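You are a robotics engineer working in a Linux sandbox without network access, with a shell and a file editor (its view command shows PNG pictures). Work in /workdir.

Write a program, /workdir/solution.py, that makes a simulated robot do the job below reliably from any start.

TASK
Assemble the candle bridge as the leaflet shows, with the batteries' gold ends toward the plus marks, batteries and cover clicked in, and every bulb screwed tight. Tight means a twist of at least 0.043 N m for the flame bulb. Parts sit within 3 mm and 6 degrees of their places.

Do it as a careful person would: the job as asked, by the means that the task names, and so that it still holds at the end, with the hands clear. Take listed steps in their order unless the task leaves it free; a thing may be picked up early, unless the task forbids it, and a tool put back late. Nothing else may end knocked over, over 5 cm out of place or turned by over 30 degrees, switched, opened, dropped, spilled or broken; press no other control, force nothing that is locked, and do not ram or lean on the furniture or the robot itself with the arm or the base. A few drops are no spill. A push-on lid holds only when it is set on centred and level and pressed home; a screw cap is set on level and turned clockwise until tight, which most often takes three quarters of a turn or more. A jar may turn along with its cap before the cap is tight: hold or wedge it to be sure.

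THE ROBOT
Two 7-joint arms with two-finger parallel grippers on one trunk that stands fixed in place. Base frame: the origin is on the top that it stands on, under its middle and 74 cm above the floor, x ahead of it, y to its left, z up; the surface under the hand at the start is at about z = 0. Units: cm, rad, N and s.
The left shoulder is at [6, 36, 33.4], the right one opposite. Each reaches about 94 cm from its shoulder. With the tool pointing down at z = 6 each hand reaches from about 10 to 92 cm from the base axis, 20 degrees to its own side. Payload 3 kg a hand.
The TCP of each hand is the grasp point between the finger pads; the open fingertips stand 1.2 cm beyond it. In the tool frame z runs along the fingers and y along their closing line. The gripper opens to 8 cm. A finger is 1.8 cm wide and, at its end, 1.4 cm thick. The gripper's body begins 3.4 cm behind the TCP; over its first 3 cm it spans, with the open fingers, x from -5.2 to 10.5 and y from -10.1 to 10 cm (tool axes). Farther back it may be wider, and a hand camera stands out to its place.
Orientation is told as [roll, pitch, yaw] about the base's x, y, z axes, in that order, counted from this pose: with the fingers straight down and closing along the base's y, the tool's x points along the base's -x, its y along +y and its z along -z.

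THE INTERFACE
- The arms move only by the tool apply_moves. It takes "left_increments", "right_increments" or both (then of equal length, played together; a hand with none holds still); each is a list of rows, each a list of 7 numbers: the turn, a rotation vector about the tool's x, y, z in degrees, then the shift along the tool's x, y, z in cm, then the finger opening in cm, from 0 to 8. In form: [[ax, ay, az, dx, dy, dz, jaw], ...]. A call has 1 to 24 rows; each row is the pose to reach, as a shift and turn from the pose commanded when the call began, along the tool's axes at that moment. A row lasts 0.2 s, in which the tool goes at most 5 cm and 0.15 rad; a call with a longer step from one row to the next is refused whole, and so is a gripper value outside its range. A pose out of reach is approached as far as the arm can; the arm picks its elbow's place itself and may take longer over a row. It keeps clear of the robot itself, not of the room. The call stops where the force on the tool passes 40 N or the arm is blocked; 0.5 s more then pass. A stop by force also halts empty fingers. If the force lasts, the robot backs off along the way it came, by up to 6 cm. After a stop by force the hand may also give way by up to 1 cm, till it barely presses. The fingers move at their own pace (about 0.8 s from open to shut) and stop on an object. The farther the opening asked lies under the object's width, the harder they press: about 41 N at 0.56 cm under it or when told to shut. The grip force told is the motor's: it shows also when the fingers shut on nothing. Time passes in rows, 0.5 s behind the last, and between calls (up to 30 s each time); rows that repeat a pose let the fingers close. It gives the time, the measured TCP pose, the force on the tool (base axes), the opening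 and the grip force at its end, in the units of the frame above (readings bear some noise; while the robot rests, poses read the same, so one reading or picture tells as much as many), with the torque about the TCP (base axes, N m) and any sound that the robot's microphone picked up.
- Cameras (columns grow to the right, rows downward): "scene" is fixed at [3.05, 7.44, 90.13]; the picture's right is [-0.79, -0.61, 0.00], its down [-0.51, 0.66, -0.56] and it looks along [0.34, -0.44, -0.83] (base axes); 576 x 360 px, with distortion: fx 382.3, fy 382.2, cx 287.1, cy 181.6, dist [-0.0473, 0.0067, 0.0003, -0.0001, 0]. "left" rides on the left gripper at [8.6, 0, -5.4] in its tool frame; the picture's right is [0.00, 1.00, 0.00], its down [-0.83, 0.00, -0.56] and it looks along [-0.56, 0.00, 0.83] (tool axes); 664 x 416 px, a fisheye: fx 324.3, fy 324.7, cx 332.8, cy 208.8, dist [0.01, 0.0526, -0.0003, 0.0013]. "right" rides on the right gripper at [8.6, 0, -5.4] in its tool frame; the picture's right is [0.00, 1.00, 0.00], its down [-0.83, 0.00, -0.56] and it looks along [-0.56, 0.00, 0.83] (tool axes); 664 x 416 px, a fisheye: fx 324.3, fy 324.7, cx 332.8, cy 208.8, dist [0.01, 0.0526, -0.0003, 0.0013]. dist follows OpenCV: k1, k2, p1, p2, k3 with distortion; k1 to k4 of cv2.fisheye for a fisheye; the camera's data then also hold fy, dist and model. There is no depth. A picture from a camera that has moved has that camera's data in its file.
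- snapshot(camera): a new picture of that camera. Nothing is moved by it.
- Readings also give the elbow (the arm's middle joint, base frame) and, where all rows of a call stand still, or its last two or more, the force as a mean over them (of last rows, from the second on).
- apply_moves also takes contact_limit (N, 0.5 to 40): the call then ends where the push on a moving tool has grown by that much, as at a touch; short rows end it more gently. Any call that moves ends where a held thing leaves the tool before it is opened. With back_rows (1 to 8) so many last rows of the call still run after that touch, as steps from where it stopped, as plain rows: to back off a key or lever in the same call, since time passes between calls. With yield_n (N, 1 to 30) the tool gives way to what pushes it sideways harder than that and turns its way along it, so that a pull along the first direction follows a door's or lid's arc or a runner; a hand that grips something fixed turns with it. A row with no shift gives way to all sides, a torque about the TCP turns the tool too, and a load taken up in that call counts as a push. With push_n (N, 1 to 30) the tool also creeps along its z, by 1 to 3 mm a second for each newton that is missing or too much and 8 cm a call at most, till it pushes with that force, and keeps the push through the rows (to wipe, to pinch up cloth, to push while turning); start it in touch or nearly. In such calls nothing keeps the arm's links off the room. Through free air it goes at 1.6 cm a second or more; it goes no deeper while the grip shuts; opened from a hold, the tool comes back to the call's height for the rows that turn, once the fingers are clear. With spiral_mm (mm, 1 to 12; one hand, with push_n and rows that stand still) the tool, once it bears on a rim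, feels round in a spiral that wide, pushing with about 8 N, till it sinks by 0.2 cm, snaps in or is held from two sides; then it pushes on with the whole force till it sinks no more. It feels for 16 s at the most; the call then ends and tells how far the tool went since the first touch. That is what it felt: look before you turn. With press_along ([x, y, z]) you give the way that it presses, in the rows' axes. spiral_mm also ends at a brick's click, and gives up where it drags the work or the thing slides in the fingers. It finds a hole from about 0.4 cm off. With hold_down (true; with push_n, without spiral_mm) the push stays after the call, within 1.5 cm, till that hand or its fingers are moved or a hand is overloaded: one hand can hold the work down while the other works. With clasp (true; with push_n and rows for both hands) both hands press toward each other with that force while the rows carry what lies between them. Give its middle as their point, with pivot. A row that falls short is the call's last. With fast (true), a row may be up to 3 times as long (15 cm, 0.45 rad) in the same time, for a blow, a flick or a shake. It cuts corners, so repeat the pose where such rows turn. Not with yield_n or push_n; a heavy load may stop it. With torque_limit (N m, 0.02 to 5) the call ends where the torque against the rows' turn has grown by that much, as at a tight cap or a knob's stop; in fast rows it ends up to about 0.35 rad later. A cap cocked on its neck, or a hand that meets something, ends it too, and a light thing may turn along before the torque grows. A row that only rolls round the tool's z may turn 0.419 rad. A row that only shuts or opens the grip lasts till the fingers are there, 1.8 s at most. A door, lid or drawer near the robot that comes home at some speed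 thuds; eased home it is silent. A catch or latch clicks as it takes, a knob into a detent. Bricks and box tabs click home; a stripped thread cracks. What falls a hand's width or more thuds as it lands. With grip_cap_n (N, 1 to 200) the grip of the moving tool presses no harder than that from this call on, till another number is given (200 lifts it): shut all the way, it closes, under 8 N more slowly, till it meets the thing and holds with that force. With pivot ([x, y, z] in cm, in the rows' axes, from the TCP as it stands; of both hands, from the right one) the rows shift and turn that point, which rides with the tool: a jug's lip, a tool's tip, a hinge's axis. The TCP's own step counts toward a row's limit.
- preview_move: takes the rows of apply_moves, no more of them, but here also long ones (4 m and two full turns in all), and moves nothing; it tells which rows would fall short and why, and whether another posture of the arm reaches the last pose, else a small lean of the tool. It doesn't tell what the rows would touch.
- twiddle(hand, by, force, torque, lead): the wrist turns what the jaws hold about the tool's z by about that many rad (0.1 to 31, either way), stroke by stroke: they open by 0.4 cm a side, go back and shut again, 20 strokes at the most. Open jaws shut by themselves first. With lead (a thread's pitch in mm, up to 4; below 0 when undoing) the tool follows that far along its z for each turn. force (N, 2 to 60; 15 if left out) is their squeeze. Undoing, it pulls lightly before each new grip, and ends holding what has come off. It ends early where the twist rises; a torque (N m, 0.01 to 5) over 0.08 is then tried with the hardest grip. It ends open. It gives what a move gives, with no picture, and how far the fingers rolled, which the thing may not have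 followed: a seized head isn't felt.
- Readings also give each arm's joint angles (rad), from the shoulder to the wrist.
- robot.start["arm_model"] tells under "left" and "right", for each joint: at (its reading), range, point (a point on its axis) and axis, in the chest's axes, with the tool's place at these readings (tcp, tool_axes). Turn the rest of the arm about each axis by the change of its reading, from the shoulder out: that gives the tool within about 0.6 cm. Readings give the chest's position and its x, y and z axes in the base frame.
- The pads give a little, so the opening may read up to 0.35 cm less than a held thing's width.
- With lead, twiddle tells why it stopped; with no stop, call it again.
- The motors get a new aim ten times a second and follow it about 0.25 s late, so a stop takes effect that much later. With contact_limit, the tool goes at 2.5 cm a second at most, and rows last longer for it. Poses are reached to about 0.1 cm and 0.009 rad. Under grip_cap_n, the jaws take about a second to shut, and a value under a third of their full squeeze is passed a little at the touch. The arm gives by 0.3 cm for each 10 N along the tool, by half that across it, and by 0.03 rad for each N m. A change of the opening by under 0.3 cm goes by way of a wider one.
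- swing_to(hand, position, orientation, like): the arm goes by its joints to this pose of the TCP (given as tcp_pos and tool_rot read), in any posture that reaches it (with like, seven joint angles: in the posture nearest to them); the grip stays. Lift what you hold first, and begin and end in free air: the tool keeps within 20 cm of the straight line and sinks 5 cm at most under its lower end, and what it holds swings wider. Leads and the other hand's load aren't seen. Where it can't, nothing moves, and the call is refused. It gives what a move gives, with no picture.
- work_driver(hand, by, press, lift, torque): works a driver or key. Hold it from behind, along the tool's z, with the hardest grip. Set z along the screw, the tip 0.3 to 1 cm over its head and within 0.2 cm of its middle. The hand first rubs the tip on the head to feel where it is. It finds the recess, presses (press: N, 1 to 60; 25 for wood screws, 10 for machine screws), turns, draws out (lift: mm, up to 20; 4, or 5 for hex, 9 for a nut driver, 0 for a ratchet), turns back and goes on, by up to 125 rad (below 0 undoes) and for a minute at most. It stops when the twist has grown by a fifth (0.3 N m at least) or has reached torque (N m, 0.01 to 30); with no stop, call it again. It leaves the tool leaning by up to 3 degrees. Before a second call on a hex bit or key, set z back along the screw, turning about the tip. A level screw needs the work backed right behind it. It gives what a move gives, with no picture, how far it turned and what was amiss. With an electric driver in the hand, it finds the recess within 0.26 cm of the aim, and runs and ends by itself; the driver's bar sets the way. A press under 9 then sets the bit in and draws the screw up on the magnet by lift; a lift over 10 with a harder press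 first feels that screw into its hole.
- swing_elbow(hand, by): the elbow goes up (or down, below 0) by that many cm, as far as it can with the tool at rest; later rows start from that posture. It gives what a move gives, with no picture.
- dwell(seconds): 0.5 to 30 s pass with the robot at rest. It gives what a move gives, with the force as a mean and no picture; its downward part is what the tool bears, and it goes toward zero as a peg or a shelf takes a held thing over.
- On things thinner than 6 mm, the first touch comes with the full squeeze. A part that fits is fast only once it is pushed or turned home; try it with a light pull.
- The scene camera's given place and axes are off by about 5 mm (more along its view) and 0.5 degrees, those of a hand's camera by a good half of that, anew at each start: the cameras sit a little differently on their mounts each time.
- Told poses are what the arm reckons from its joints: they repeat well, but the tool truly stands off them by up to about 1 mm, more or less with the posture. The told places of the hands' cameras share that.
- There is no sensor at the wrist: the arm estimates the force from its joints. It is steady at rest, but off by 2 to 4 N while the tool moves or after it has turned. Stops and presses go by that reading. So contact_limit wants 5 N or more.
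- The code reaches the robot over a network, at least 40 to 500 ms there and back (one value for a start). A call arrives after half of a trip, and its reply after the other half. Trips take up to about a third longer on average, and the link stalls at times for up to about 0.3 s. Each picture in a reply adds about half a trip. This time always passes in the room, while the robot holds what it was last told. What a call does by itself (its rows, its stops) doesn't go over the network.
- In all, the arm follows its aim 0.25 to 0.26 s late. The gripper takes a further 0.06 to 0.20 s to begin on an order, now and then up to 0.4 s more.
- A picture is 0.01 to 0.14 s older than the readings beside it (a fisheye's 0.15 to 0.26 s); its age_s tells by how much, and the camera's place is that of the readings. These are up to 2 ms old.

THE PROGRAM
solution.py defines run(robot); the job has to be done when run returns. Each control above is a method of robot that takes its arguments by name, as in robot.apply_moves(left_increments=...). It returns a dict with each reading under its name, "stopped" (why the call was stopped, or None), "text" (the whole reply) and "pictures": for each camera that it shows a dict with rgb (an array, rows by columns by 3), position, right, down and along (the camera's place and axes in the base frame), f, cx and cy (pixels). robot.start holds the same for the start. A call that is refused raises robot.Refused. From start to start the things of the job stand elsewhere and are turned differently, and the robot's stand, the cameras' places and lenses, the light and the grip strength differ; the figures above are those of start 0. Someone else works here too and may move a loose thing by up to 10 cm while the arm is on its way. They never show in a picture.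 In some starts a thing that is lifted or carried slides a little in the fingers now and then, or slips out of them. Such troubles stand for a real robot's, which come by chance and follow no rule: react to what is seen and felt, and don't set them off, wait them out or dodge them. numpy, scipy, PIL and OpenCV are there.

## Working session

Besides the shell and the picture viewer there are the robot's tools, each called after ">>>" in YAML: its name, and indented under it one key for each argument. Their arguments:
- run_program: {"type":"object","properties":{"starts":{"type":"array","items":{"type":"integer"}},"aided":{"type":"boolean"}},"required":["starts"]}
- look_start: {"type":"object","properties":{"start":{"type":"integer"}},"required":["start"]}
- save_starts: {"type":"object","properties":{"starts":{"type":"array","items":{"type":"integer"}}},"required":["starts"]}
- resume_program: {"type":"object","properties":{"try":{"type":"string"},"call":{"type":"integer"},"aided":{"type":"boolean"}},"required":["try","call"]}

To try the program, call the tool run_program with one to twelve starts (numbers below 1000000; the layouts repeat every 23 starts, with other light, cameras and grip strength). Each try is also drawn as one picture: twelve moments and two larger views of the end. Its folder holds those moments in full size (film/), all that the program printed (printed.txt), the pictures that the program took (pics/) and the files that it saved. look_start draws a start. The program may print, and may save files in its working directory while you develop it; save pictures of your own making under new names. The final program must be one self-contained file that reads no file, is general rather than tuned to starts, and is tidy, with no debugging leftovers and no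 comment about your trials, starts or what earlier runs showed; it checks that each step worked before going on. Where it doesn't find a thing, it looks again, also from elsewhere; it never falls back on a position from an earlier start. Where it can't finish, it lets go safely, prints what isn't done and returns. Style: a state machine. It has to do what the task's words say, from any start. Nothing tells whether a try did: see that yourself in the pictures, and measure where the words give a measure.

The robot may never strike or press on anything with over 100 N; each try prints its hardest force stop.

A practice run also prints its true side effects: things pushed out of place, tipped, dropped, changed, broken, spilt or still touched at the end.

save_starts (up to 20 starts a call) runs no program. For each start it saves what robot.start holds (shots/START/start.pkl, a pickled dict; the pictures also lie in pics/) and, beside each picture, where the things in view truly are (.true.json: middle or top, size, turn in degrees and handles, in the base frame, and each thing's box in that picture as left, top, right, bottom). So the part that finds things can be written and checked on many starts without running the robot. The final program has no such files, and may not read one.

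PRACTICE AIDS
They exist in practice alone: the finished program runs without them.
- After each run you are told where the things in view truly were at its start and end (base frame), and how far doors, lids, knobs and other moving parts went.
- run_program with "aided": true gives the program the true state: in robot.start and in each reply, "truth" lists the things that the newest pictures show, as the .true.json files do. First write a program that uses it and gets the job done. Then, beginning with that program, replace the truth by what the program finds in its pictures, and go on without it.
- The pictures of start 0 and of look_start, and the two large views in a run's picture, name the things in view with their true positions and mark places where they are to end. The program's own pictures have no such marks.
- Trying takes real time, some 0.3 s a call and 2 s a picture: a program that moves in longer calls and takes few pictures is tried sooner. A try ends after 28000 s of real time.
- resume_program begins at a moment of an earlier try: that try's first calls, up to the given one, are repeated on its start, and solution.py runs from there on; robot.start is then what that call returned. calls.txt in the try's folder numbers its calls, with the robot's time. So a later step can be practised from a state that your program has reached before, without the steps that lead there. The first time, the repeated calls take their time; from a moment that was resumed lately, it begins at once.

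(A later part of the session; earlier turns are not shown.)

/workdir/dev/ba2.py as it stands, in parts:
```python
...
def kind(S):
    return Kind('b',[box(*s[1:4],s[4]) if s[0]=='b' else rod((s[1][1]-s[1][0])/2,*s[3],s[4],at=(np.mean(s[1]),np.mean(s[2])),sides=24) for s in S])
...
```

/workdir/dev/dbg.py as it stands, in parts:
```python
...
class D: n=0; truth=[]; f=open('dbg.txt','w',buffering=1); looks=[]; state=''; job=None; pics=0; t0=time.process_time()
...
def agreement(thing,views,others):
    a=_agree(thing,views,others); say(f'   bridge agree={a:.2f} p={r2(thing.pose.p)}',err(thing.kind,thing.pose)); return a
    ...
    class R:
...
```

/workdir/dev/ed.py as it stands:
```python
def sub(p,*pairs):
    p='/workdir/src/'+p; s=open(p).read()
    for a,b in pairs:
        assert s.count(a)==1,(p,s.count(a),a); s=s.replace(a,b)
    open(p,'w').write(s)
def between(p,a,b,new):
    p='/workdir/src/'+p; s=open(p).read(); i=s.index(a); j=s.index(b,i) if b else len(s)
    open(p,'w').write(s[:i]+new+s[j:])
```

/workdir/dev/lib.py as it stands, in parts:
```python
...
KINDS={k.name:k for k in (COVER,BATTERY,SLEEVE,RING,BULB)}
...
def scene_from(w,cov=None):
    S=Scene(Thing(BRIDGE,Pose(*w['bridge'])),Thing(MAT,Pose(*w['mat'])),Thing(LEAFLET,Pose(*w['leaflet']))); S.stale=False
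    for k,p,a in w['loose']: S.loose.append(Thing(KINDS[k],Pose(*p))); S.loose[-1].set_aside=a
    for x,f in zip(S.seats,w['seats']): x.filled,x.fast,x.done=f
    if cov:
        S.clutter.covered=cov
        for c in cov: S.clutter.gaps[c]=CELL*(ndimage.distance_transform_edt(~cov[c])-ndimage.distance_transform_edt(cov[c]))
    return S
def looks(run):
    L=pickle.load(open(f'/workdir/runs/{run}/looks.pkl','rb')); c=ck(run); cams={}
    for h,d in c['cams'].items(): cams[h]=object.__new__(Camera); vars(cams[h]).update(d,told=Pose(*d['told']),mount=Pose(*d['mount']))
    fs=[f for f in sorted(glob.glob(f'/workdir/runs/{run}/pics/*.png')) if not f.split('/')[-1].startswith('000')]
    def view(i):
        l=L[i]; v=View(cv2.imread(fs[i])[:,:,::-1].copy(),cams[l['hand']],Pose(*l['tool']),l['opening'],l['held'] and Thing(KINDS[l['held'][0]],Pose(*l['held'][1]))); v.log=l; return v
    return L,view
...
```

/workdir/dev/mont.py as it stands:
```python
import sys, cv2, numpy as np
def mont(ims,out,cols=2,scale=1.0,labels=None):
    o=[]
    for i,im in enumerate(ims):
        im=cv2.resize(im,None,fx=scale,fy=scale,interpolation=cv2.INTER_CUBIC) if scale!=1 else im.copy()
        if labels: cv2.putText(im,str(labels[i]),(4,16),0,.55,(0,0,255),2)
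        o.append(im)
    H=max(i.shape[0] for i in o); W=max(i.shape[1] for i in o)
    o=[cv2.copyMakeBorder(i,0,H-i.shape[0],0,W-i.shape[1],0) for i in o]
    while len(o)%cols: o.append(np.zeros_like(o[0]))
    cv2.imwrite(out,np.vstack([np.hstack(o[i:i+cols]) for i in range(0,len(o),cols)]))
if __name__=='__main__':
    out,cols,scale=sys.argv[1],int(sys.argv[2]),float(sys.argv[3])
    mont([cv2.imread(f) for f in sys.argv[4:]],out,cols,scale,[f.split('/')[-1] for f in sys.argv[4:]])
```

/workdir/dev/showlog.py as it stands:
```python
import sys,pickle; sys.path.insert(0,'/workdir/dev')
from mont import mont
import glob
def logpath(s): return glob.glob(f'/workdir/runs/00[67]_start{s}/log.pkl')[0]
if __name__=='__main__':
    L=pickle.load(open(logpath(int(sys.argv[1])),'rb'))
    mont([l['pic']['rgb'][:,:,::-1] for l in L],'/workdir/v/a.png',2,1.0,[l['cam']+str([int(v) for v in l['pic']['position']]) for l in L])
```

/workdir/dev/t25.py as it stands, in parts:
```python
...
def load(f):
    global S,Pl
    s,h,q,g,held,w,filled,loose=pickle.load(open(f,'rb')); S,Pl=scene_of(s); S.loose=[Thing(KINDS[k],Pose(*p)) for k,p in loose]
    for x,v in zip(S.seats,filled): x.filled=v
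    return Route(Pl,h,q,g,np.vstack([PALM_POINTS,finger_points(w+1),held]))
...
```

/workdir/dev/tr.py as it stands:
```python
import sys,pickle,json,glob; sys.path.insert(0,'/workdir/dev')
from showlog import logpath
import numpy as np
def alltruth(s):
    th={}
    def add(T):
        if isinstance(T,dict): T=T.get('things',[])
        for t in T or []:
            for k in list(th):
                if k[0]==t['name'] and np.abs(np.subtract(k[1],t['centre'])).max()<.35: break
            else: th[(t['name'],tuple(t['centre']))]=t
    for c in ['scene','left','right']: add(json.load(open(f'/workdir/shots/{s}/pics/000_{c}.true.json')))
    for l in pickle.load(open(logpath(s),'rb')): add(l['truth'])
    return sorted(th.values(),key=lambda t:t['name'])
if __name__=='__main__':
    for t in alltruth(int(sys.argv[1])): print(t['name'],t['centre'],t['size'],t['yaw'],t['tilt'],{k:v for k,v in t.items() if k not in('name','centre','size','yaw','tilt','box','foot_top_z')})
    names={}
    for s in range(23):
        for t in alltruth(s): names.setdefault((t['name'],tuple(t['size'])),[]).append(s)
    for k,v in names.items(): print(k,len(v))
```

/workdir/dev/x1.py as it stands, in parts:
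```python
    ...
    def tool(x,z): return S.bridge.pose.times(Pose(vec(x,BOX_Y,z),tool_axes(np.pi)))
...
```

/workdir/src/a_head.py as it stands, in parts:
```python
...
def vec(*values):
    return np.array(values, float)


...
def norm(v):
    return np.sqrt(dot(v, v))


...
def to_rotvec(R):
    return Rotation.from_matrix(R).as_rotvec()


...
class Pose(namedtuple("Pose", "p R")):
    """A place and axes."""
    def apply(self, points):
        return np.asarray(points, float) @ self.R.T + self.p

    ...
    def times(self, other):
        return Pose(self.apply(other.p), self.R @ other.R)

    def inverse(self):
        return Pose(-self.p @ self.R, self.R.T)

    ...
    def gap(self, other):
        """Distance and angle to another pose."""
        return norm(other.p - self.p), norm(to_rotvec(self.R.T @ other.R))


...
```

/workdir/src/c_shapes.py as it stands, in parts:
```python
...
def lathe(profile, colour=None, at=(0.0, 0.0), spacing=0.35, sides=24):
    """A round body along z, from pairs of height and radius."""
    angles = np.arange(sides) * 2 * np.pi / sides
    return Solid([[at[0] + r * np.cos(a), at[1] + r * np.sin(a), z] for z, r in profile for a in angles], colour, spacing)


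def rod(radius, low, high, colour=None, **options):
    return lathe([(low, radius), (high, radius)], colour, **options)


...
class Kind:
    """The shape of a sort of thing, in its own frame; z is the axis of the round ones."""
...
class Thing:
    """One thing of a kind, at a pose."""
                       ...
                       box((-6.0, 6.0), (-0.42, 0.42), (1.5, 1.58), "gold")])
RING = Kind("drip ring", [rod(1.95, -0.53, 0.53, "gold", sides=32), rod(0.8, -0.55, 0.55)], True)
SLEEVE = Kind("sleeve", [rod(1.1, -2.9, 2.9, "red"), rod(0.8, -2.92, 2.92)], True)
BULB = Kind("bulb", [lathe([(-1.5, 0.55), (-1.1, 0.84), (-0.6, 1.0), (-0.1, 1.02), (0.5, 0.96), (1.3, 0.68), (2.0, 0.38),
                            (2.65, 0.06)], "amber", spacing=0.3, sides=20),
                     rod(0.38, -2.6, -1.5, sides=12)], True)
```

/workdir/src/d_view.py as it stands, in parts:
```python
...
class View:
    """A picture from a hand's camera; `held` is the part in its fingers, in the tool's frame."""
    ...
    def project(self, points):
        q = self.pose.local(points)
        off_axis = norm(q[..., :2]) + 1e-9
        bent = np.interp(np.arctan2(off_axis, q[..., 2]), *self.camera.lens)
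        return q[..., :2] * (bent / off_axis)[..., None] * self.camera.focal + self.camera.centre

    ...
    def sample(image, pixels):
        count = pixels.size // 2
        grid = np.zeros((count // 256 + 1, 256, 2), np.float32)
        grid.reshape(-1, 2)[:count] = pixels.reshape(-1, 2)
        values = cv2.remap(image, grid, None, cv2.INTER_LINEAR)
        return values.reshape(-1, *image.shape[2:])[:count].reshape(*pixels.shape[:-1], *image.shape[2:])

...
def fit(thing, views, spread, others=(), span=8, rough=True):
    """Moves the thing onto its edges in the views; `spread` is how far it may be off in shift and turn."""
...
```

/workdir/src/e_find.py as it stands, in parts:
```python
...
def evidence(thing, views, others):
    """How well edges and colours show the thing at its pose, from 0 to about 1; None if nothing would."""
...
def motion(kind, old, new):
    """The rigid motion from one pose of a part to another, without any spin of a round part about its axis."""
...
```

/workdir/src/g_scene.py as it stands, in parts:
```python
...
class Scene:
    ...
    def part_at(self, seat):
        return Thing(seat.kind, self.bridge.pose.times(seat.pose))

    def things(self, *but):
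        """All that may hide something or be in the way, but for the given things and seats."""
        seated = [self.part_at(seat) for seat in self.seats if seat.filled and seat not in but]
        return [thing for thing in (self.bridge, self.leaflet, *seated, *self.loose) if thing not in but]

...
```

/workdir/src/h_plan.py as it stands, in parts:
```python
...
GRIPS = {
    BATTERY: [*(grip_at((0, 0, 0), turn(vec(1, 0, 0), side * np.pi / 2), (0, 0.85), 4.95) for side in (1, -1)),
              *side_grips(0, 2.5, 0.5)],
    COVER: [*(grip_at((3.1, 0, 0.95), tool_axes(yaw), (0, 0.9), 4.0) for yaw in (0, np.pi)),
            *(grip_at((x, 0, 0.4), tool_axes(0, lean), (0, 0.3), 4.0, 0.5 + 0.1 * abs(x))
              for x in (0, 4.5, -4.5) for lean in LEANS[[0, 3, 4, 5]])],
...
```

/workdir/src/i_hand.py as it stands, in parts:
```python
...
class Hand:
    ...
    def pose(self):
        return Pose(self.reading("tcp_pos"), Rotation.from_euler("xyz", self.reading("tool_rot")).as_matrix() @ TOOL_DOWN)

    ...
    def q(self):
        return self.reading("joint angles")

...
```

View /workdir/v/a.png

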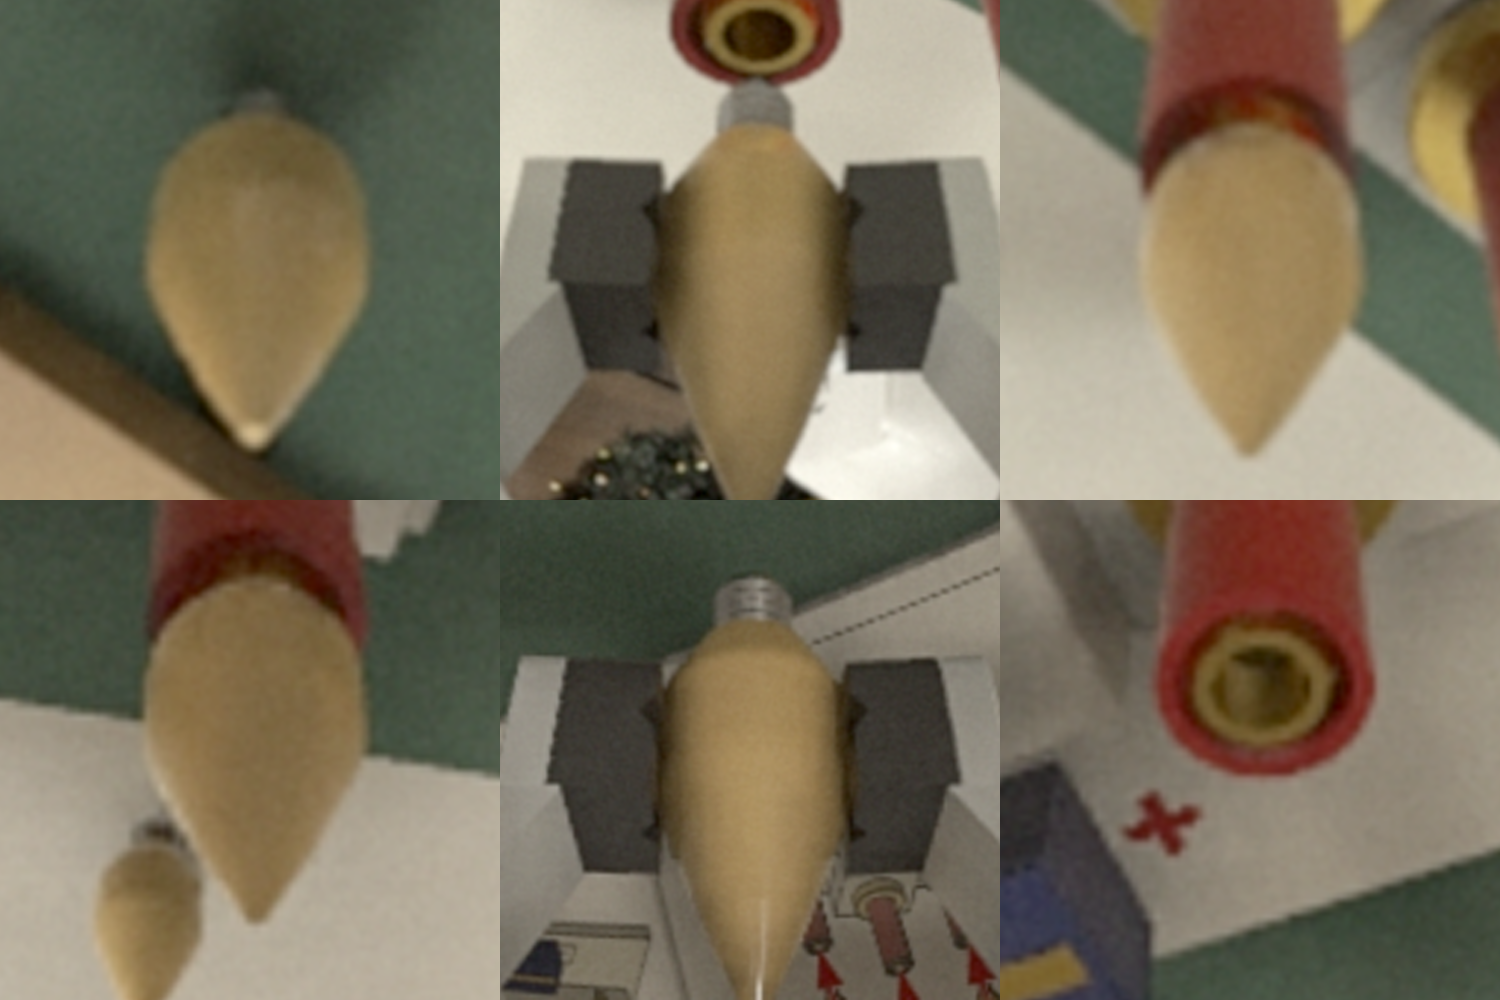

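```bash
cd /workdir; for r in 026_start1 026_start9 026_start2; do ls runs/$r/pics/*.png | wc -l; ls runs/$r/pics/ | grep png | tail -12 | tr '\n' ' '; grep -c " snap [0-9]" runs/$r/dbg.txt; grep " snap [0-9]" runs/$r/dbg.txt | tail -2; done; ls runs/026_start1/pics | grep png | sed -n '25,45p' | tr '\n' ' '
```

```text
186
948_right.png 958_left.png 961_left.png 967_left.png 970_left.png 973_left.png 978_left.png 981_left.png 986_left.png 989_left.png 994_left.png 997_left.png 183
 #932 snap 181 
 #972 snap 182 
136
805_left.png 811_left.png 815_left.png 819_left.png 824_left.png 827_left.png 832_left.png 835_left.png 840_left.png 843_left.png 849_left.png 891_left.png 133
 #780 snap 131 
 #820 snap 132 
148
805_left.png 811_left.png 814_left.png 817_left.png 857_left.png 863_right.png 866_right.png 872_right.png 876_right.png 879_right.png 886_right.png 927_right.png 145
 #812 snap 143 
 #852 snap 144 
1004_left.png 103_left.png 1045_left.png 107_left.png 114_right.png 118_right.png 125_right.png 130_right.png 134_right.png 140_right.png 149_right.png 155_right.png 158_right.png 165_right.png 173_right.png 177_right.png 180_right.png 188_right.png 198_right.png 206_left.png 209_left.png 
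```

```bash
cd /workdir/dev; export OMP_NUM_THREADS=1 OPENBLAS_NUM_THREADS=1; python3 - <<'EOF'
s=open('lib.py').read()
s=s.replace("sorted(glob.glob(f'/workdir/runs/{run}/pics/*.png'))","sorted(glob.glob(f'/workdir/runs/{run}/pics/*.png'),key=lambda f:int(f.split('/')[-1].split('_')[0]))")
open('lib.py','w').write(s)
EOF
cat > t33.py <<'EOF'
from lib import *
# silhouette half widths of held bulbs, as radius over z (nominal pose), by ray tangency
rows=[]
pts=[]
for run in ('026_start9','026_start1','026_start2'):
    L,view=looks(run)
    for s in range(13,18):
        idx=[i for i,l in enumerate(L) if l['seat']==s and l['held']]
        if not idx: continue
        k,p=L[idx[0]]['held']; p=Pose(*p)
        if p.R[2,2]>-.99: continue
        for i in idx[:3]:
            v=view(i); ft=View(v.rgb,v.camera,Pose(np.zeros(3),np.eye(3)),v.opening)
            # rectified image on the plane through the axis (y-z plane of the tool)
            Y,Z=np.meshgrid(np.arange(-1.6,1.6,.01),np.arange(-3.6,3.6,.01))
            P=np.stack([0*Y,Y,p.p[2]-Z],-1)
            rows.append(ft.sample(v.rgb.astype(np.float32),ft.project(P)))
A=np.array(rows); print(A.shape)
def grad(a):
    a=cv2.GaussianBlur(a,(0,0),1.5); g=np.hypot(cv2.Sobel(a,-1,1,0),cv2.Sobel(a,-1,0,1)); return np.sqrt((g**2).sum(-1))
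G=np.median([grad(a) for a in A],0); M=np.median(A,0)
pickle.dump((G,M),open('/tmp/gm.pkl','wb'))
im=np.hstack([(255*(M[::-1,:,::-1]/255)**.7),np.repeat(np.clip(G[::-1]/np.percentile(G,98)*255,0,255)[...,None],3,2)]).astype(np.uint8).copy()
eye=ft.pose.p; print(eye,p.p)
for so in BULB.solids:
    c=p.apply(so.corners); t=eye[0]/(eye[0]-c[:,0]); q=eye+(c-eye)*t[:,None]
    h=cv2.convexHull(np.stack([(q[:,1]+1.6)*100+320,719-(p.p[2]-q[:,2]+3.6)*100],1).astype(np.int32)); cv2.polylines(im,[h],True,(0,0,255),1)
cv2.imwrite('/workdir/v/a.png',cv2.resize(im,None,fx=1.5,fy=1.5))
EOF
python3 t33.py
```

```text
(36, 720, 320, 3)
[ 8.707  0.054 -5.661] [-0.05   0.     0.213]
```

View /workdir/v/a.png

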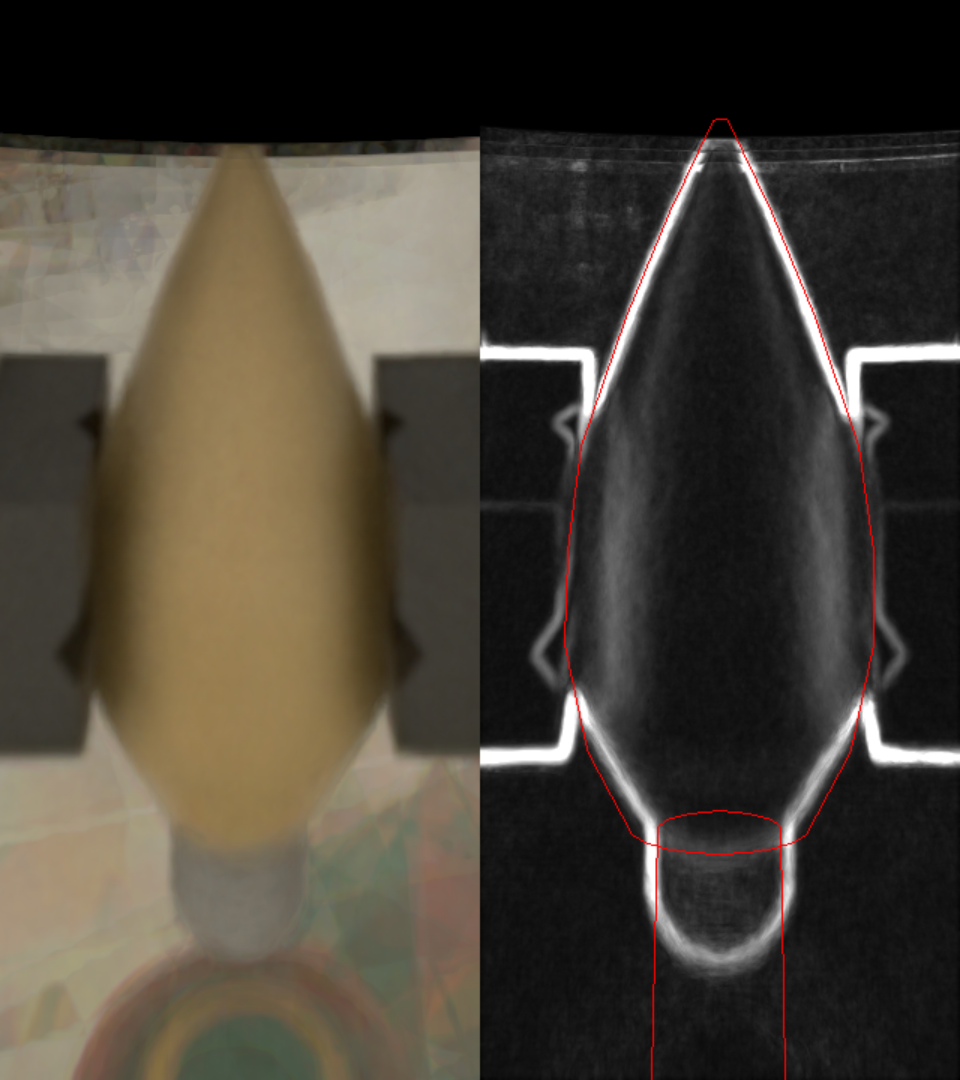

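```bash
cd /workdir/dev; export OMP_NUM_THREADS=1 OPENBLAS_NUM_THREADS=1; cat > t34.py <<'EOF'
from lib import *
G,M=pickle.load(open('/tmp/gm.pkl','rb'))
p=GRIPS[BULB][0].pose.inverse(); eye=vec(8.65,0,-5.5); print(p.p)
im=np.repeat(np.clip(G[::-1]/np.percentile(G,99)*255,0,255)[...,None],3,2).astype(np.uint8)
NEW=[lathe([(-1.62,0.42),(-0.62,0.95),(-0.3,1.0),(0.45,0.97),(1.45,0.62),(2.6,0.08)]),lathe([(-2.6,0.2),(-2.42,0.42),(-1.62,0.44)])]
out=[]
for solids in (BULB.solids,NEW):
  a=cv2.resize(im,None,fx=1.5,fy=1.5)
  for so in solids:
    c=p.apply(so.corners); t=eye[0]/(eye[0]-c[:,0]); q=eye+(c-eye)*t[:,None]
    h=cv2.convexHull((1.5*np.stack([(q[:,1]+1.6)*100,719-(p.p[2]-q[:,2]+3.6)*100],1)).astype(np.int32)); cv2.polylines(a,[h],True,(0,0,255),1)
  out.append(a)
cv2.imwrite('/workdir/v/a.png',np.hstack(out))
EOF
python3 t34.py
```

```text
[0.  0.  0.2]
```

View /workdir/v/a.png

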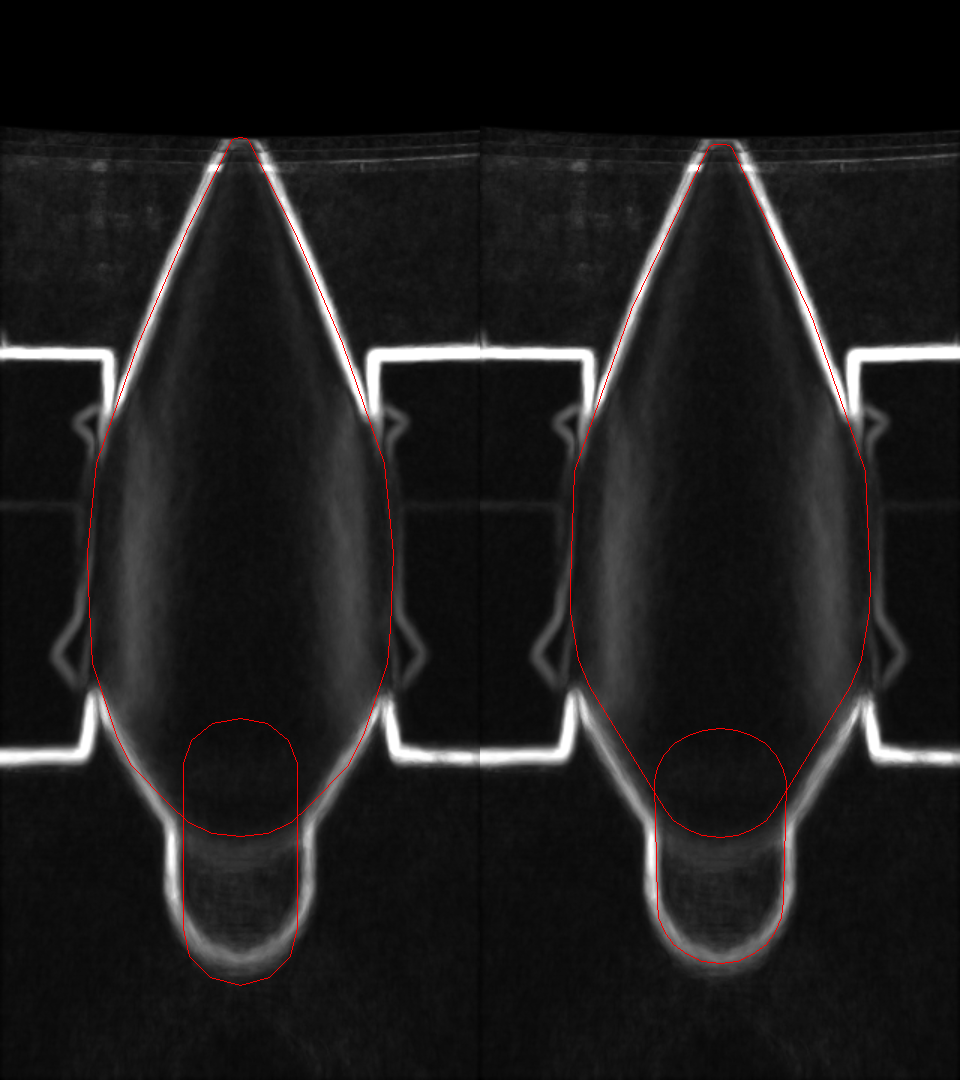

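```bash
cd /workdir/dev; export OMP_NUM_THREADS=1 OPENBLAS_NUM_THREADS=1; cat > t34.py <<'EOF'
from lib import *
G,M=pickle.load(open('/tmp/gm.pkl','rb'))
p=GRIPS[BULB][0].pose.inverse(); eye=vec(8.65,0,-5.5)
im=np.repeat(np.clip(G[::-1]/np.percentile(G,99)*255,0,255)[...,None],3,2).astype(np.uint8)
def outline(prof):
    a=np.arange(48)*np.pi/24; c=p.apply([[r*np.cos(t),r*np.sin(t),z] for z,r in prof for t in a]); t=eye[0]/(eye[0]-c[:,0]); q=eye+(c-eye)*t[:,None]
    P=np.stack([(q[:,1]+1.6)*100,719-(p.p[2]-q[:,2]+3.6)*100],1); return P[ConvexHull(P).vertices]
S=(G[::-1]+G[::-1,::-1])/2
for y in (110,140,170,200,230,260,470,490,510,530,545,560,580,600,615): 
    row=S[y,160:]; lim=100 if y>280 and y<500 else 95; x=row[:lim].argmax()+.5; 
    o=[]
    for prof in ([(-1.8,0.47),(-0.72,1.0),(0.35,1.0),(1.55,0.62),(2.6,0.1)],[(-2.6,0.2),(-2.38,0.47),(-1.8,0.47)]):
        P=outline(prof); P=P[P[:,0]>=160]; P=P[P[:,1].argsort()]; o.append(round(np.interp(y,P[:,1],P[:,0],160,160)-160,1))
    print(y,x,o)
print(S[540:660,155:165].mean(1).round(0))
a=cv2.resize(im,None,fx=1.5,fy=1.5)
for prof in ([(-1.8,0.47),(-0.72,1.0),(0.35,1.0),(1.55,0.62),(2.6,0.1)],[(-2.6,0.2),(-2.38,0.47),(-1.8,0.47)]): cv2.polylines(a,[(1.5*outline(prof)).astype(np.int32)],True,(0,0,255),1)
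cv2.imwrite('/workdir/v/a.png',a)
EOF
python3 t34.py
```

```text
110 18.5 [np.float64(15.7), np.float64(0.0)]
140 31.5 [np.float64(30.7), np.float64(0.0)]
170 43.5 [np.float64(45.8), np.float64(0.0)]
200 56.5 [np.float64(60.8), np.float64(0.0)]
230 66.5 [np.float64(70.4), np.float64(0.0)]
260 87.5 [np.float64(79.9), np.float64(0.0)]
470 99.5 [np.float64(92.1), np.float64(0.0)]
490 99.5 [np.float64(80.9), np.float64(0.0)]
510 70.5 [np.float64(69.8), np.float64(30.2)]
530 58.5 [np.float64(58.6), np.float64(45.2)]
545 48.5 [np.float64(50.2), np.float64(47.0)]
560 45.5 [np.float64(41.8), np.float64(47.0)]
580 45.5 [np.float64(14.6), np.float64(47.0)]
600 44.5 [np.float64(0.0), np.float64(47.0)]
615 36.5 [np.float64(0.0), np.float64(44.0)]
[ 6.  6.  6.  6.  6.  7.  7.  8.  8.  8.  8.  8.  9.  9.  9. 10. 11. 11. 12. 13. 13. 14. 15. 16. 18. 19. 20. 20. 20. 20. 21. 20. 19. 18. 20. 21. 21. 20. 19. 19. 19. 18.
 15. 13. 14. 14. 14. 14. 15. 14. 14. 13. 13. 13. 14. 14. 13. 13. 13. 13. 15. 15. 13. 12. 12. 11. 11. 12. 13. 13. 13. 13. 13. 13. 13. 12. 10. 11. 13. 14. 13. 12. 15. 16.
 16. 15. 15. 16. 19. 20. 20. 22. 24. 26. 30. 33. 41. 43. 44. 45. 45. 41. 36. 32. 29. 26. 22. 22. 23. 23. 20. 15. 14. 14. 13. 12. 10.  9. 10.  9.]
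```

```bash
cd /workdir/dev; export OMP_NUM_THREADS=1 OPENBLAS_NUM_THREADS=1; python3 - <<'EOF'
from ed import *
between('c_shapes.py','BULB = Kind(','\n# One finger','''BULB = Kind("bulb", [lathe([(-1.78, 0.46), (-0.72, 1.0), (0.35, 1.0), (1.55, 0.585), (2.6, 0.12)], "amber", spacing=0.3),
                     lathe([(-2.6, 0.2), (-2.35, 0.455), (-1.78, 0.455)], spacing=0.2, sides=16)], True)
''')
EOF
cat > t35.py <<'EOF'
from lib import *
import collections
A=collections.defaultdict(list)
for run in sys.argv[1:]:
    L,view=looks(run); nominal=None
    for i,l in enumerate(L):
        if not l['held']: continue
        if l['state']=='PICK': nominal=Pose(*l['held'][1])
        v=view(i); t=Thing(KINDS[l['held'][0]],nominal); ft=View(v.rgb,v.camera,Pose(np.zeros(3),np.eye(3)),v.opening)
        down=np.abs(v.tool.R[2]); fit(t,[ft],(0.04+0.25*down[0],0.03,0.04+0.25*down[2],0,0.02,0),span=10)
        A[t.kind.name,round(float(abs(nominal.R[2,2])),1)].append([*(t.pose.p-nominal.p),to_rotvec(t.pose.R@nominal.R.T)[1],agreement(t,[ft],[])])
for k in sorted(A):
    a=np.array(A[k]); print(k,len(a),np.median(a,0).round(3),a.std(0).round(3),a[:,4].min().round(2))
    if k[0]=='bulb': print(a[:,2].round(2))
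EOF
python3 t35.py 026_start9 026_start1 026_start2 026_start20
```

```text
('battery', 0.0) 24 [-0.04   0.049 -0.011  0.001  0.752] [0.038 0.017 0.075 0.003 0.077] 0.54
('bulb', 0.9) 3 [0.074 0.001 0.005 0.    0.571] [0.02  0.005 0.019 0.001 0.049] 0.5
[-0.02  0.01  0.03]
('bulb', 1.0) 64 [ 0.044 -0.002 -0.004  0.02   0.494] [0.045 0.008 0.041 0.011 0.085] 0.27
[-0.01 -0.02 -0.03  0.04  0.03  0.02  0.01  0.    0.01 -0.04 -0.03 -0.03 -0.03 -0.06 -0.07 -0.07 -0.07 -0.08 -0.08 -0.09 -0.08  0.03  0.01  0.01  0.06  0.04  0.07 -0.
 -0.07 -0.05 -0.02 -0.02 -0.01 -0.01 -0.01  0.01 -0.05 -0.07  0.02 -0.07 -0.01 -0.   -0.08 -0.04  0.03  0.03  0.03  0.    0.02  0.02  0.01  0.02  0.02  0.02  0.02  0.03
  0.02  0.03  0.04  0.04  0.07 -0.03 -0.02 -0.03]
('cover', 1.0) 13 [-0.015 -0.004 -0.013  0.005  0.802] [0.025 0.014 0.139 0.02  0.056] 0.75
('drip ring', 0.9) 3 [ 0.03  -0.003 -0.137 -0.017  0.786] [0.019 0.003 0.011 0.002 0.039] 0.74
('drip ring', 1.0) 62 [-0.033 -0.002 -0.04   0.017  0.619] [0.046 0.006 0.081 0.02  0.053] 0.46
('sleeve', 0.3) 3 [ 0.168 -0.004 -0.207  0.017  0.64 ] [0.014 0.001 0.005 0.002 0.017] 0.61
('sleeve', 0.5) 6 [ 0.019 -0.011 -0.062  0.007  0.829] [0.004 0.007 0.007 0.008 0.083] 0.67
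('sleeve', 0.7) 3 [ 0.03  -0.006  0.052  0.005  0.809] [0.014 0.004 0.019 0.002 0.027] 0.77
('sleeve', 0.9) 3 [ 0.207 -0.024 -0.102 -0.01   0.616] [0.013 0.004 0.007 0.001 0.014] 0.61
('sleeve', 1.0) 38 [ 0.035  0.    -0.079 -0.003  0.578] [0.029 0.011 0.046 0.008 0.078] 0.41Traceback (most recent call last):
  File "<stdin>", line 2, in <module>
  File "/workdir/dev/ed.py", line 7, in between
    p='/workdir/src/'+p; s=open(p).read(); i=s.index(a); j=s.index(b,i) if b else len(s)
                                                           ~~~~~~~^^^^^
ValueError: substring not found
```

```bash
cd /workdir/dev; export OMP_NUM_THREADS=1 OPENBLAS_NUM_THREADS=1; tail -4 ../src/c_shapes.py; python3 - <<'EOF'
from ed import *
between('c_shapes.py','BULB = Kind(','','''BULB = Kind("bulb", [lathe([(-1.78, 0.46), (-0.72, 1.0), (0.35, 1.0), (1.55, 0.585), (2.6, 0.12)], "amber", spacing=0.3),
                     lathe([(-2.6, 0.2), (-2.35, 0.455), (-1.78, 0.455)], spacing=0.2, sides=16)], True)
''')
EOF
head -3 ../src/c2_hand.py; python3 t35.py 026_start9 026_start1 026_start2 | grep -A3 bulb
cat > t36.py <<'EOF'
from lib import *
out=[]
for kind,seats,Zr in ((RING,range(3,8),2.6),(SLEEVE,range(8,13),4)):
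  rows=[]; p=GRIPS[kind][0].pose.inverse()
  for run in ('026_start9','026_start1','026_start2','026_start20'):
    L,view=looks(run); nominal=None
    for i,l in enumerate(L):
        if not l['held'] or l['held'][0]!=kind.name: continue
        if l['state']=='PICK': nominal=Pose(*l['held'][1]); n=0
        n+=1
        if nominal.gap(p)[0]>.01 or nominal.gap(p)[1]>.01 or n>3: continue
        v=view(i); ft=View(v.rgb,v.camera,Pose(np.zeros(3),np.eye(3)),v.opening)
        Y,Z=np.meshgrid(np.arange(-2.4,2.4,.01),np.arange(-Zr,Zr,.01)); rows.append(ft.sample(v.rgb.astype(np.float32),ft.project(np.stack([0*Y,Y,p.p[2]+Z],-1))))
  A=np.array(rows); print(A.shape)
  def grad(a):
    a=cv2.GaussianBlur(a,(0,0),1.5); g=np.hypot(cv2.Sobel(a,-1,1,0),cv2.Sobel(a,-1,0,1)); return np.sqrt((g**2).sum(-1))
  G=np.median([grad(a) for a in A],0); M=np.median(A,0); eye=vec(8.65,0,-5.5)
  im=(.5*255*(M[:,:,::-1]/255)**.7+.5*np.clip(G/np.percentile(G,98)*255,0,255)[...,None]).astype(np.uint8).copy()
  for so in kind.solids:
    c=p.apply(so.corners); t=eye[0]/(eye[0]-c[:,0]); q=eye+(c-eye)*t[:,None]
    for x,y in np.stack([(q[:,1]+2.4)*100,(q[:,2]-p.p[2]+Zr)*100],1): cv2.circle(im,(int(x),int(y)),2,(0,255,0),-1)
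  out.append(np.vstack([im,np.zeros((800-len(im),480,3),np.uint8)]))
cv2.imwrite('/workdir/v/a.png',cv2.resize(np.hstack(out),None,fx=1.3,fy=1.3))
EOF
python3 t36.py
```

```text
SLEEVE = Kind("sleeve", [rod(1.1, -2.9, 2.9, "red"), rod(0.8, -2.92, 2.92)], True)
BULB = Kind("bulb", [lathe([(-1.5, 0.55), (-1.1, 0.84), (-0.6, 1.0), (-0.1, 1.02), (0.5, 0.96), (1.3, 0.68), (2.0, 0.38),
                            (2.65, 0.06)], "amber", spacing=0.3, sides=20),
                     rod(0.38, -2.6, -1.5, sides=12)], True)

# One finger, with the face of its pad at y = 0.
FINGER = [box((-0.9, 0.9), (0, 1.45), (-0.55, 1.2)),
('bulb', 0.9) 3 [-0.376 -0.015  0.092  0.008  0.649] [0.17  0.007 0.036 0.005 0.015] 0.62
[0.02 0.09 0.1 ]
('bulb', 1.0) 64 [-0.013 -0.002 -0.024 -0.003  0.602] [0.034 0.006 0.038 0.01  0.062] 0.43
[-0.04 -0.03 -0.02  0.03  0.02  0.02  0.01  0.01  0.01 -0.04 -0.04 -0.03 -0.03 -0.11 -0.08 -0.07 -0.08 -0.08 -0.07 -0.08 -0.07  0.01 -0.02 -0.    0.03  0.04  0.05 -0.07
 -0.08 -0.06 -0.02 -0.    0.01  0.01  0.01 -0.04 -0.04 -0.05 -0.05 -0.04 -0.06 -0.05 -0.04 -0.06 -0.04 -0.04  0.01 -0.    0.02  0.02  0.02  0.03  0.02  0.02  0.02  0.02
  0.02  0.03 -0.02 -0.02 -0.02 -0.07 -0.04 -0.04]
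(36, 520, 480, 3)
(33, 800, 480, 3)
```

View /workdir/v/a.png

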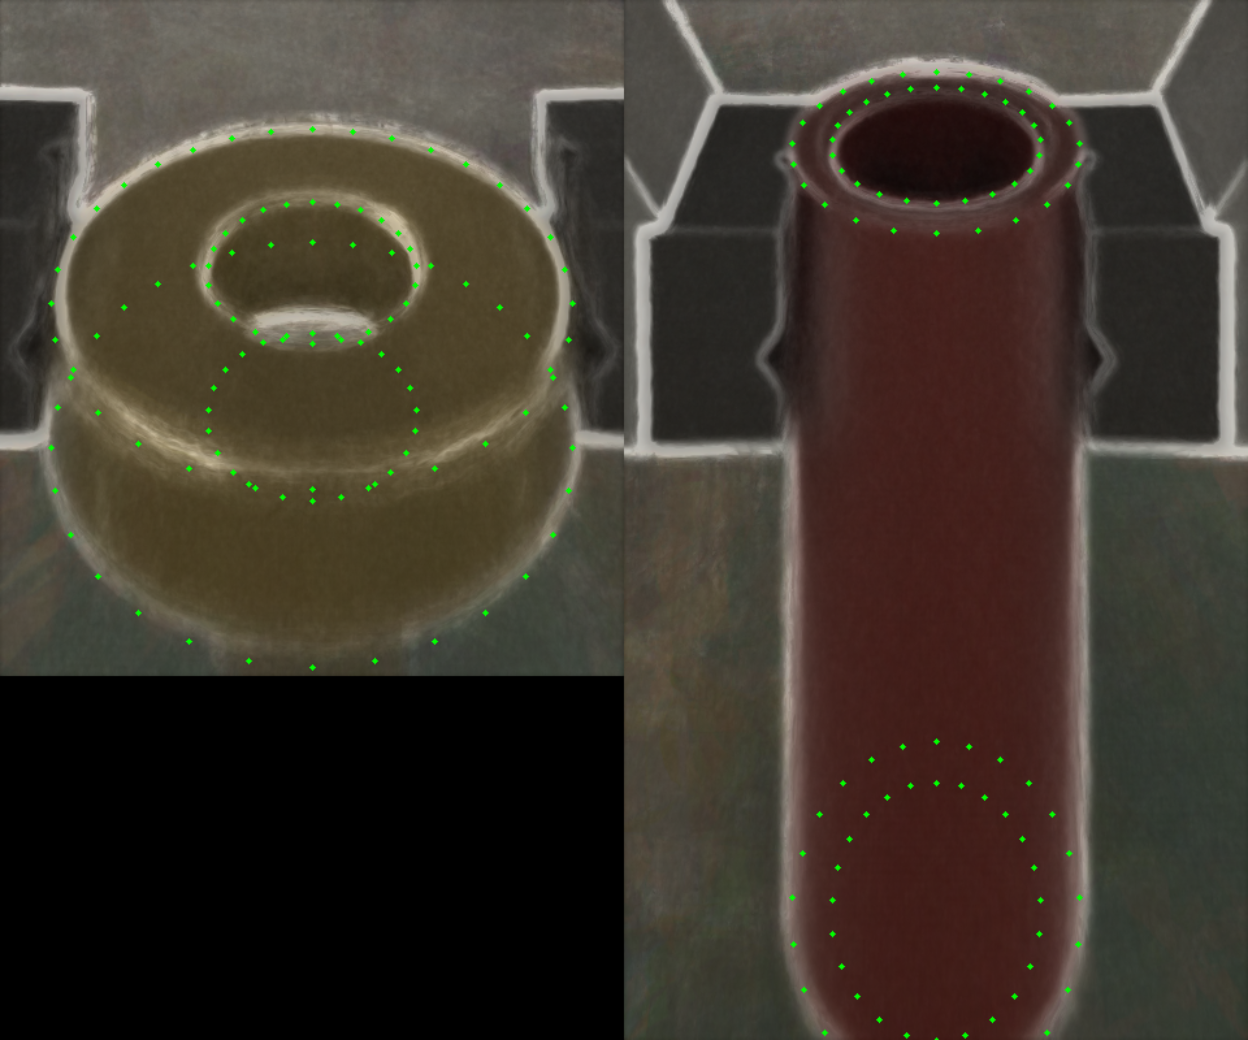

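```bash
cd /workdir/dev; export OMP_NUM_THREADS=1 OPENBLAS_NUM_THREADS=1; python3 - <<'EOF'
from ed import *
sub('c_shapes.py',('''RING = Kind("drip ring", [rod(1.95, -0.53, 0.53, "gold", sides=32), rod(0.8, -0.55, 0.55)], True)
SLEEVE = Kind("sleeve", [rod(1.1, -2.9, 2.9, "red"), rod(0.8, -2.92, 2.92)], True)''',
'''RING = Kind("drip ring", [lathe([(-0.54, 1.89), (-0.44, 2.0), (0.44, 2.0), (0.54, 1.89)], "gold", sides=28),
                          rod(0.84, -0.55, 0.55)], True)
SLEEVE = Kind("sleeve", [rod(1.14, -2.88, 2.88, "red"), rod(0.82, -2.9, 2.9)], True)'''))
s=open('t35.py').read()
s=s.replace('''t=Thing(KINDS[l['held'][0]],nominal); ft=View(v.rgb,v.camera,Pose(np.zeros(3),np.eye(3)),v.opening)
        down=np.abs(v.tool.R[2]); fit(t,[ft],(0.04+0.25*down[0],0.03,0.04+0.25*down[2],0,0.02,0),span=10)
''','''t=Thing(KINDS[l['held'][0]],v.tool.times(nominal)); ft=View(v.rgb,v.camera,v.tool,v.opening)
        fit(t,[ft],(0.04,0.04,0.3,0.02,0.02,0),span=10); ag=agreement(t,[ft],[]); t.pose=v.tool.inverse().times(t.pose)
''').replace("agreement(t,[ft],[])])","ag])").replace("    if k[0]=='bulb': print(a[:,2].round(2))\n","")
open('t35.py','w').write(s)
EOF
python3 t35.py 026_start9 026_start1 026_start2 026_start20; grep -h -A3 "^PICK" ../runs/026_start2/dbg.txt | grep "apply\*" | sed 's/.*p=//' | cut -c1-60 | tr '\n' ' '; python3 - <<'EOF'
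from lib import *
for k in (RING,SLEEVE,BULB): print(k.name,GRIPS[k][0].pose.p)
EOF
```

```text
('battery', 0.0) 24 [-0.033  0.049 -0.016  0.001  0.777] [0.034 0.017 0.075 0.002 0.075] 0.57
('bulb', 0.9) 3 [-0.112 -0.052 -0.156  0.001  0.552] [0.051 0.024 0.08  0.003 0.015] 0.53
('bulb', 1.0) 64 [-0.01  -0.002 -0.02  -0.004  0.6  ] [0.017 0.006 0.046 0.01  0.074] 0.4
('cover', 1.0) 13 [-0.012 -0.003 -0.014  0.006  0.812] [0.025 0.019 0.142 0.02  0.051] 0.75
('drip ring', 0.9) 3 [ 0.008  0.    -0.158 -0.     0.636] [0.017 0.006 0.011 0.001 0.036] 0.56
('drip ring', 1.0) 62 [-0.019 -0.003 -0.068  0.003  0.654] [0.018 0.006 0.07  0.015 0.079] 0.48
('sleeve', 0.3) 3 [-0.041 -0.004 -0.04   0.012  0.647] [0.011 0.001 0.016 0.001 0.022] 0.6
('sleeve', 0.5) 6 [-0.092 -0.009  0.026 -0.024  0.784] [0.072 0.007 0.049 0.014 0.062] 0.65
('sleeve', 0.7) 3 [ 0.037  0.003  0.042 -0.017  0.696] [0.008 0.008 0.013 0.001 0.072] 0.63
('sleeve', 0.9) 3 [-0.044 -0.017  0.048  0.001  0.589] [0.016 0.003 0.012 0.002 0.005] 0.59
('sleeve', 1.0) 38 [-0.008 -0.004 -0.051 -0.011  0.593] [0.024 0.009 0.04  0.009 0.063] 0.44
[56.76, -29.6, 2.14] r=[0.01, 0.0, -1.15] F=[1.3, 0.5, 0.7]  [49.63, 1.61, 2.01] r=[0.0, 0.0, 0.42] F=[-0.3, 0.8, -0.1] o [25.26, -35.46, 3.37] r=[0.0, -0.0, 2.71] F=[0.8, -1.7, -0.2 [61.41, 35.55, 1.41] r=[0.0, 0.0, -2.09] F=[-2.2, 1.2, 0.6]  [46.76, 35.99, 1.45] r=[0.0, -0.0, -2.88] F=[0.2, -0.4, -0.9 [14.82, 12.67, 1.34] r=[-0.0, 0.0, -1.31] F=[0.9, 1.0, 0.0]  [61.27, 28.33, 1.54] r=[0.0, -0.26, -1.05] F=[-0.8, -1.0, 1. [22.6, 35.39, 1.54] r=[0.0, -0.26, 2.88] F=[-2.0, -0.7, -1.2 [49.91, 18.95, 5.15] r=[-0.0, 0.0, 0.52] F=[-0.3, 1.2, -0.6] [53.75, 30.95, 5.11] r=[0.0, -0.0, -1.05] F=[0.2, -1.5, 2.2] [30.37, 28.37, 5.17] r=[0.0, 0.0, 0.52] F=[-1.6, -0.3, -0.8] [62.13, 39.33, 1.88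] r=[0.0, 0.52, -1.76] F=[-2.0, -0.7, 0.1 [15.81, 9.19, 1.87] r=[0.0, -0.26, -1.48] F=[-0.6, 0.6, -0.1 [45.52, -10.89, 2.82] r=[0.0, 0.0, 2.62] F=[0.3, 0.3, -1.5]  [15.78, 2.46, 2.86] r=[-0.0, 0.0, -2.61] F=[-1.3, 0.7, 0.2]  [18.77, -10.08, 2.82] r=[0.0, 0.0, -2.1] F=[-1.3, 2.3, 0.7]  [12.89, -14.66, 2.77] r=[0.0, -0.0, 1.31] F=[-0.8, 1.0, 1.7] [58.74, -23.63, 2.74] r=[-0.01, -0.53, 1.83] F=[-2.3, -2.8,  drip ring [0.   0.   0.85]
sleeve [0.  0.  2.2]
bulb [0.  0.  0.2]
```

```bash
cd /workdir/dev; export OMP_NUM_THREADS=1 OPENBLAS_NUM_THREADS=1; cat > t37.py <<'EOF'
from lib import *
import collections
A=collections.defaultdict(list)
for run in sys.argv[1:]:
    L,view=looks(run)
    for i,l in enumerate(L):
        if l['state']!='CHECK': continue
        S=scene_from(l['world']); seat=S.seats[l['seat']]; v=view(i)
        fit(S.bridge,[v],(0.3,0.3,0.08,0,0,0.015),S.things(S.bridge),span=10)
        part=S.part_at(seat); seated=part.pose
        fit(part,[v],(0.1,0.1,0.4,0.03,0.03,0.03),S.things(seat),span=16)
        o=part.pose.p-seated.p; ask=norm(to_rotvec(motion(seat.kind,seated,part.pose).R))
        ev=evidence(part,[v],S.things(seat)) or 0
        seat.filled=False
        # the same test on the picture of the empty seat, taken before
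        j=max(k for k in range(i) if L[k]['state']=='CHECK' or L[k]['state']=='ALIGN') if 0 else None
        A[seat.kind.name,seat.fast].append([norm(o[:2]),o[2],ask,ev])
for k in sorted(A):
    a=np.array(A[k]); print(k,len(a),'min',a.min(0).round(2),'med',np.median(a,0).round(2),'max',a.max(0).round(2))
EOF
python3 t37.py 026_start9 026_start1 026_start2 026_start20
```

```text
('battery', False) 8 min [0.06 0.68 0.02 0.4 ] med [0.1  0.75 0.03 0.55] max [0.14 0.81 0.04 0.7 ]
('battery', np.True_) 8 min [ 0.05 -0.2   0.01  0.51] med [ 0.09 -0.11  0.01  0.6 ] max [ 0.12 -0.05  0.03  0.65]
('bulb', False) 7 min [0.03 0.03 0.   0.53] med [0.07 0.65 0.01 0.55] max [0.14 0.83 0.02 0.65]
('bulb', True) 15 min [0.03 0.07 0.   0.2 ] med [0.09 0.16 0.01 0.55] max [0.14 0.29 0.02 0.69]
('cover', False) 6 min [ 0.03 -0.08  0.01  0.49] med [0.07 0.13 0.01 0.71] max [0.12 0.15 0.02 0.91]
('cover', np.True_) 4 min [ 0.01 -0.08  0.    0.59] med [ 0.02 -0.06  0.01  0.63] max [ 0.04 -0.05  0.01  0.67]
('drip ring', False) 19 min [ 0.02 -0.35  0.    0.29] med [ 0.06 -0.06  0.01  0.46] max [0.22 0.09 0.02 0.6 ]
('sleeve', False) 16 min [ 0.02 -0.34  0.    0.19] med [ 0.09 -0.09  0.01  0.57] max [0.22 0.1  0.02 0.67]
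```

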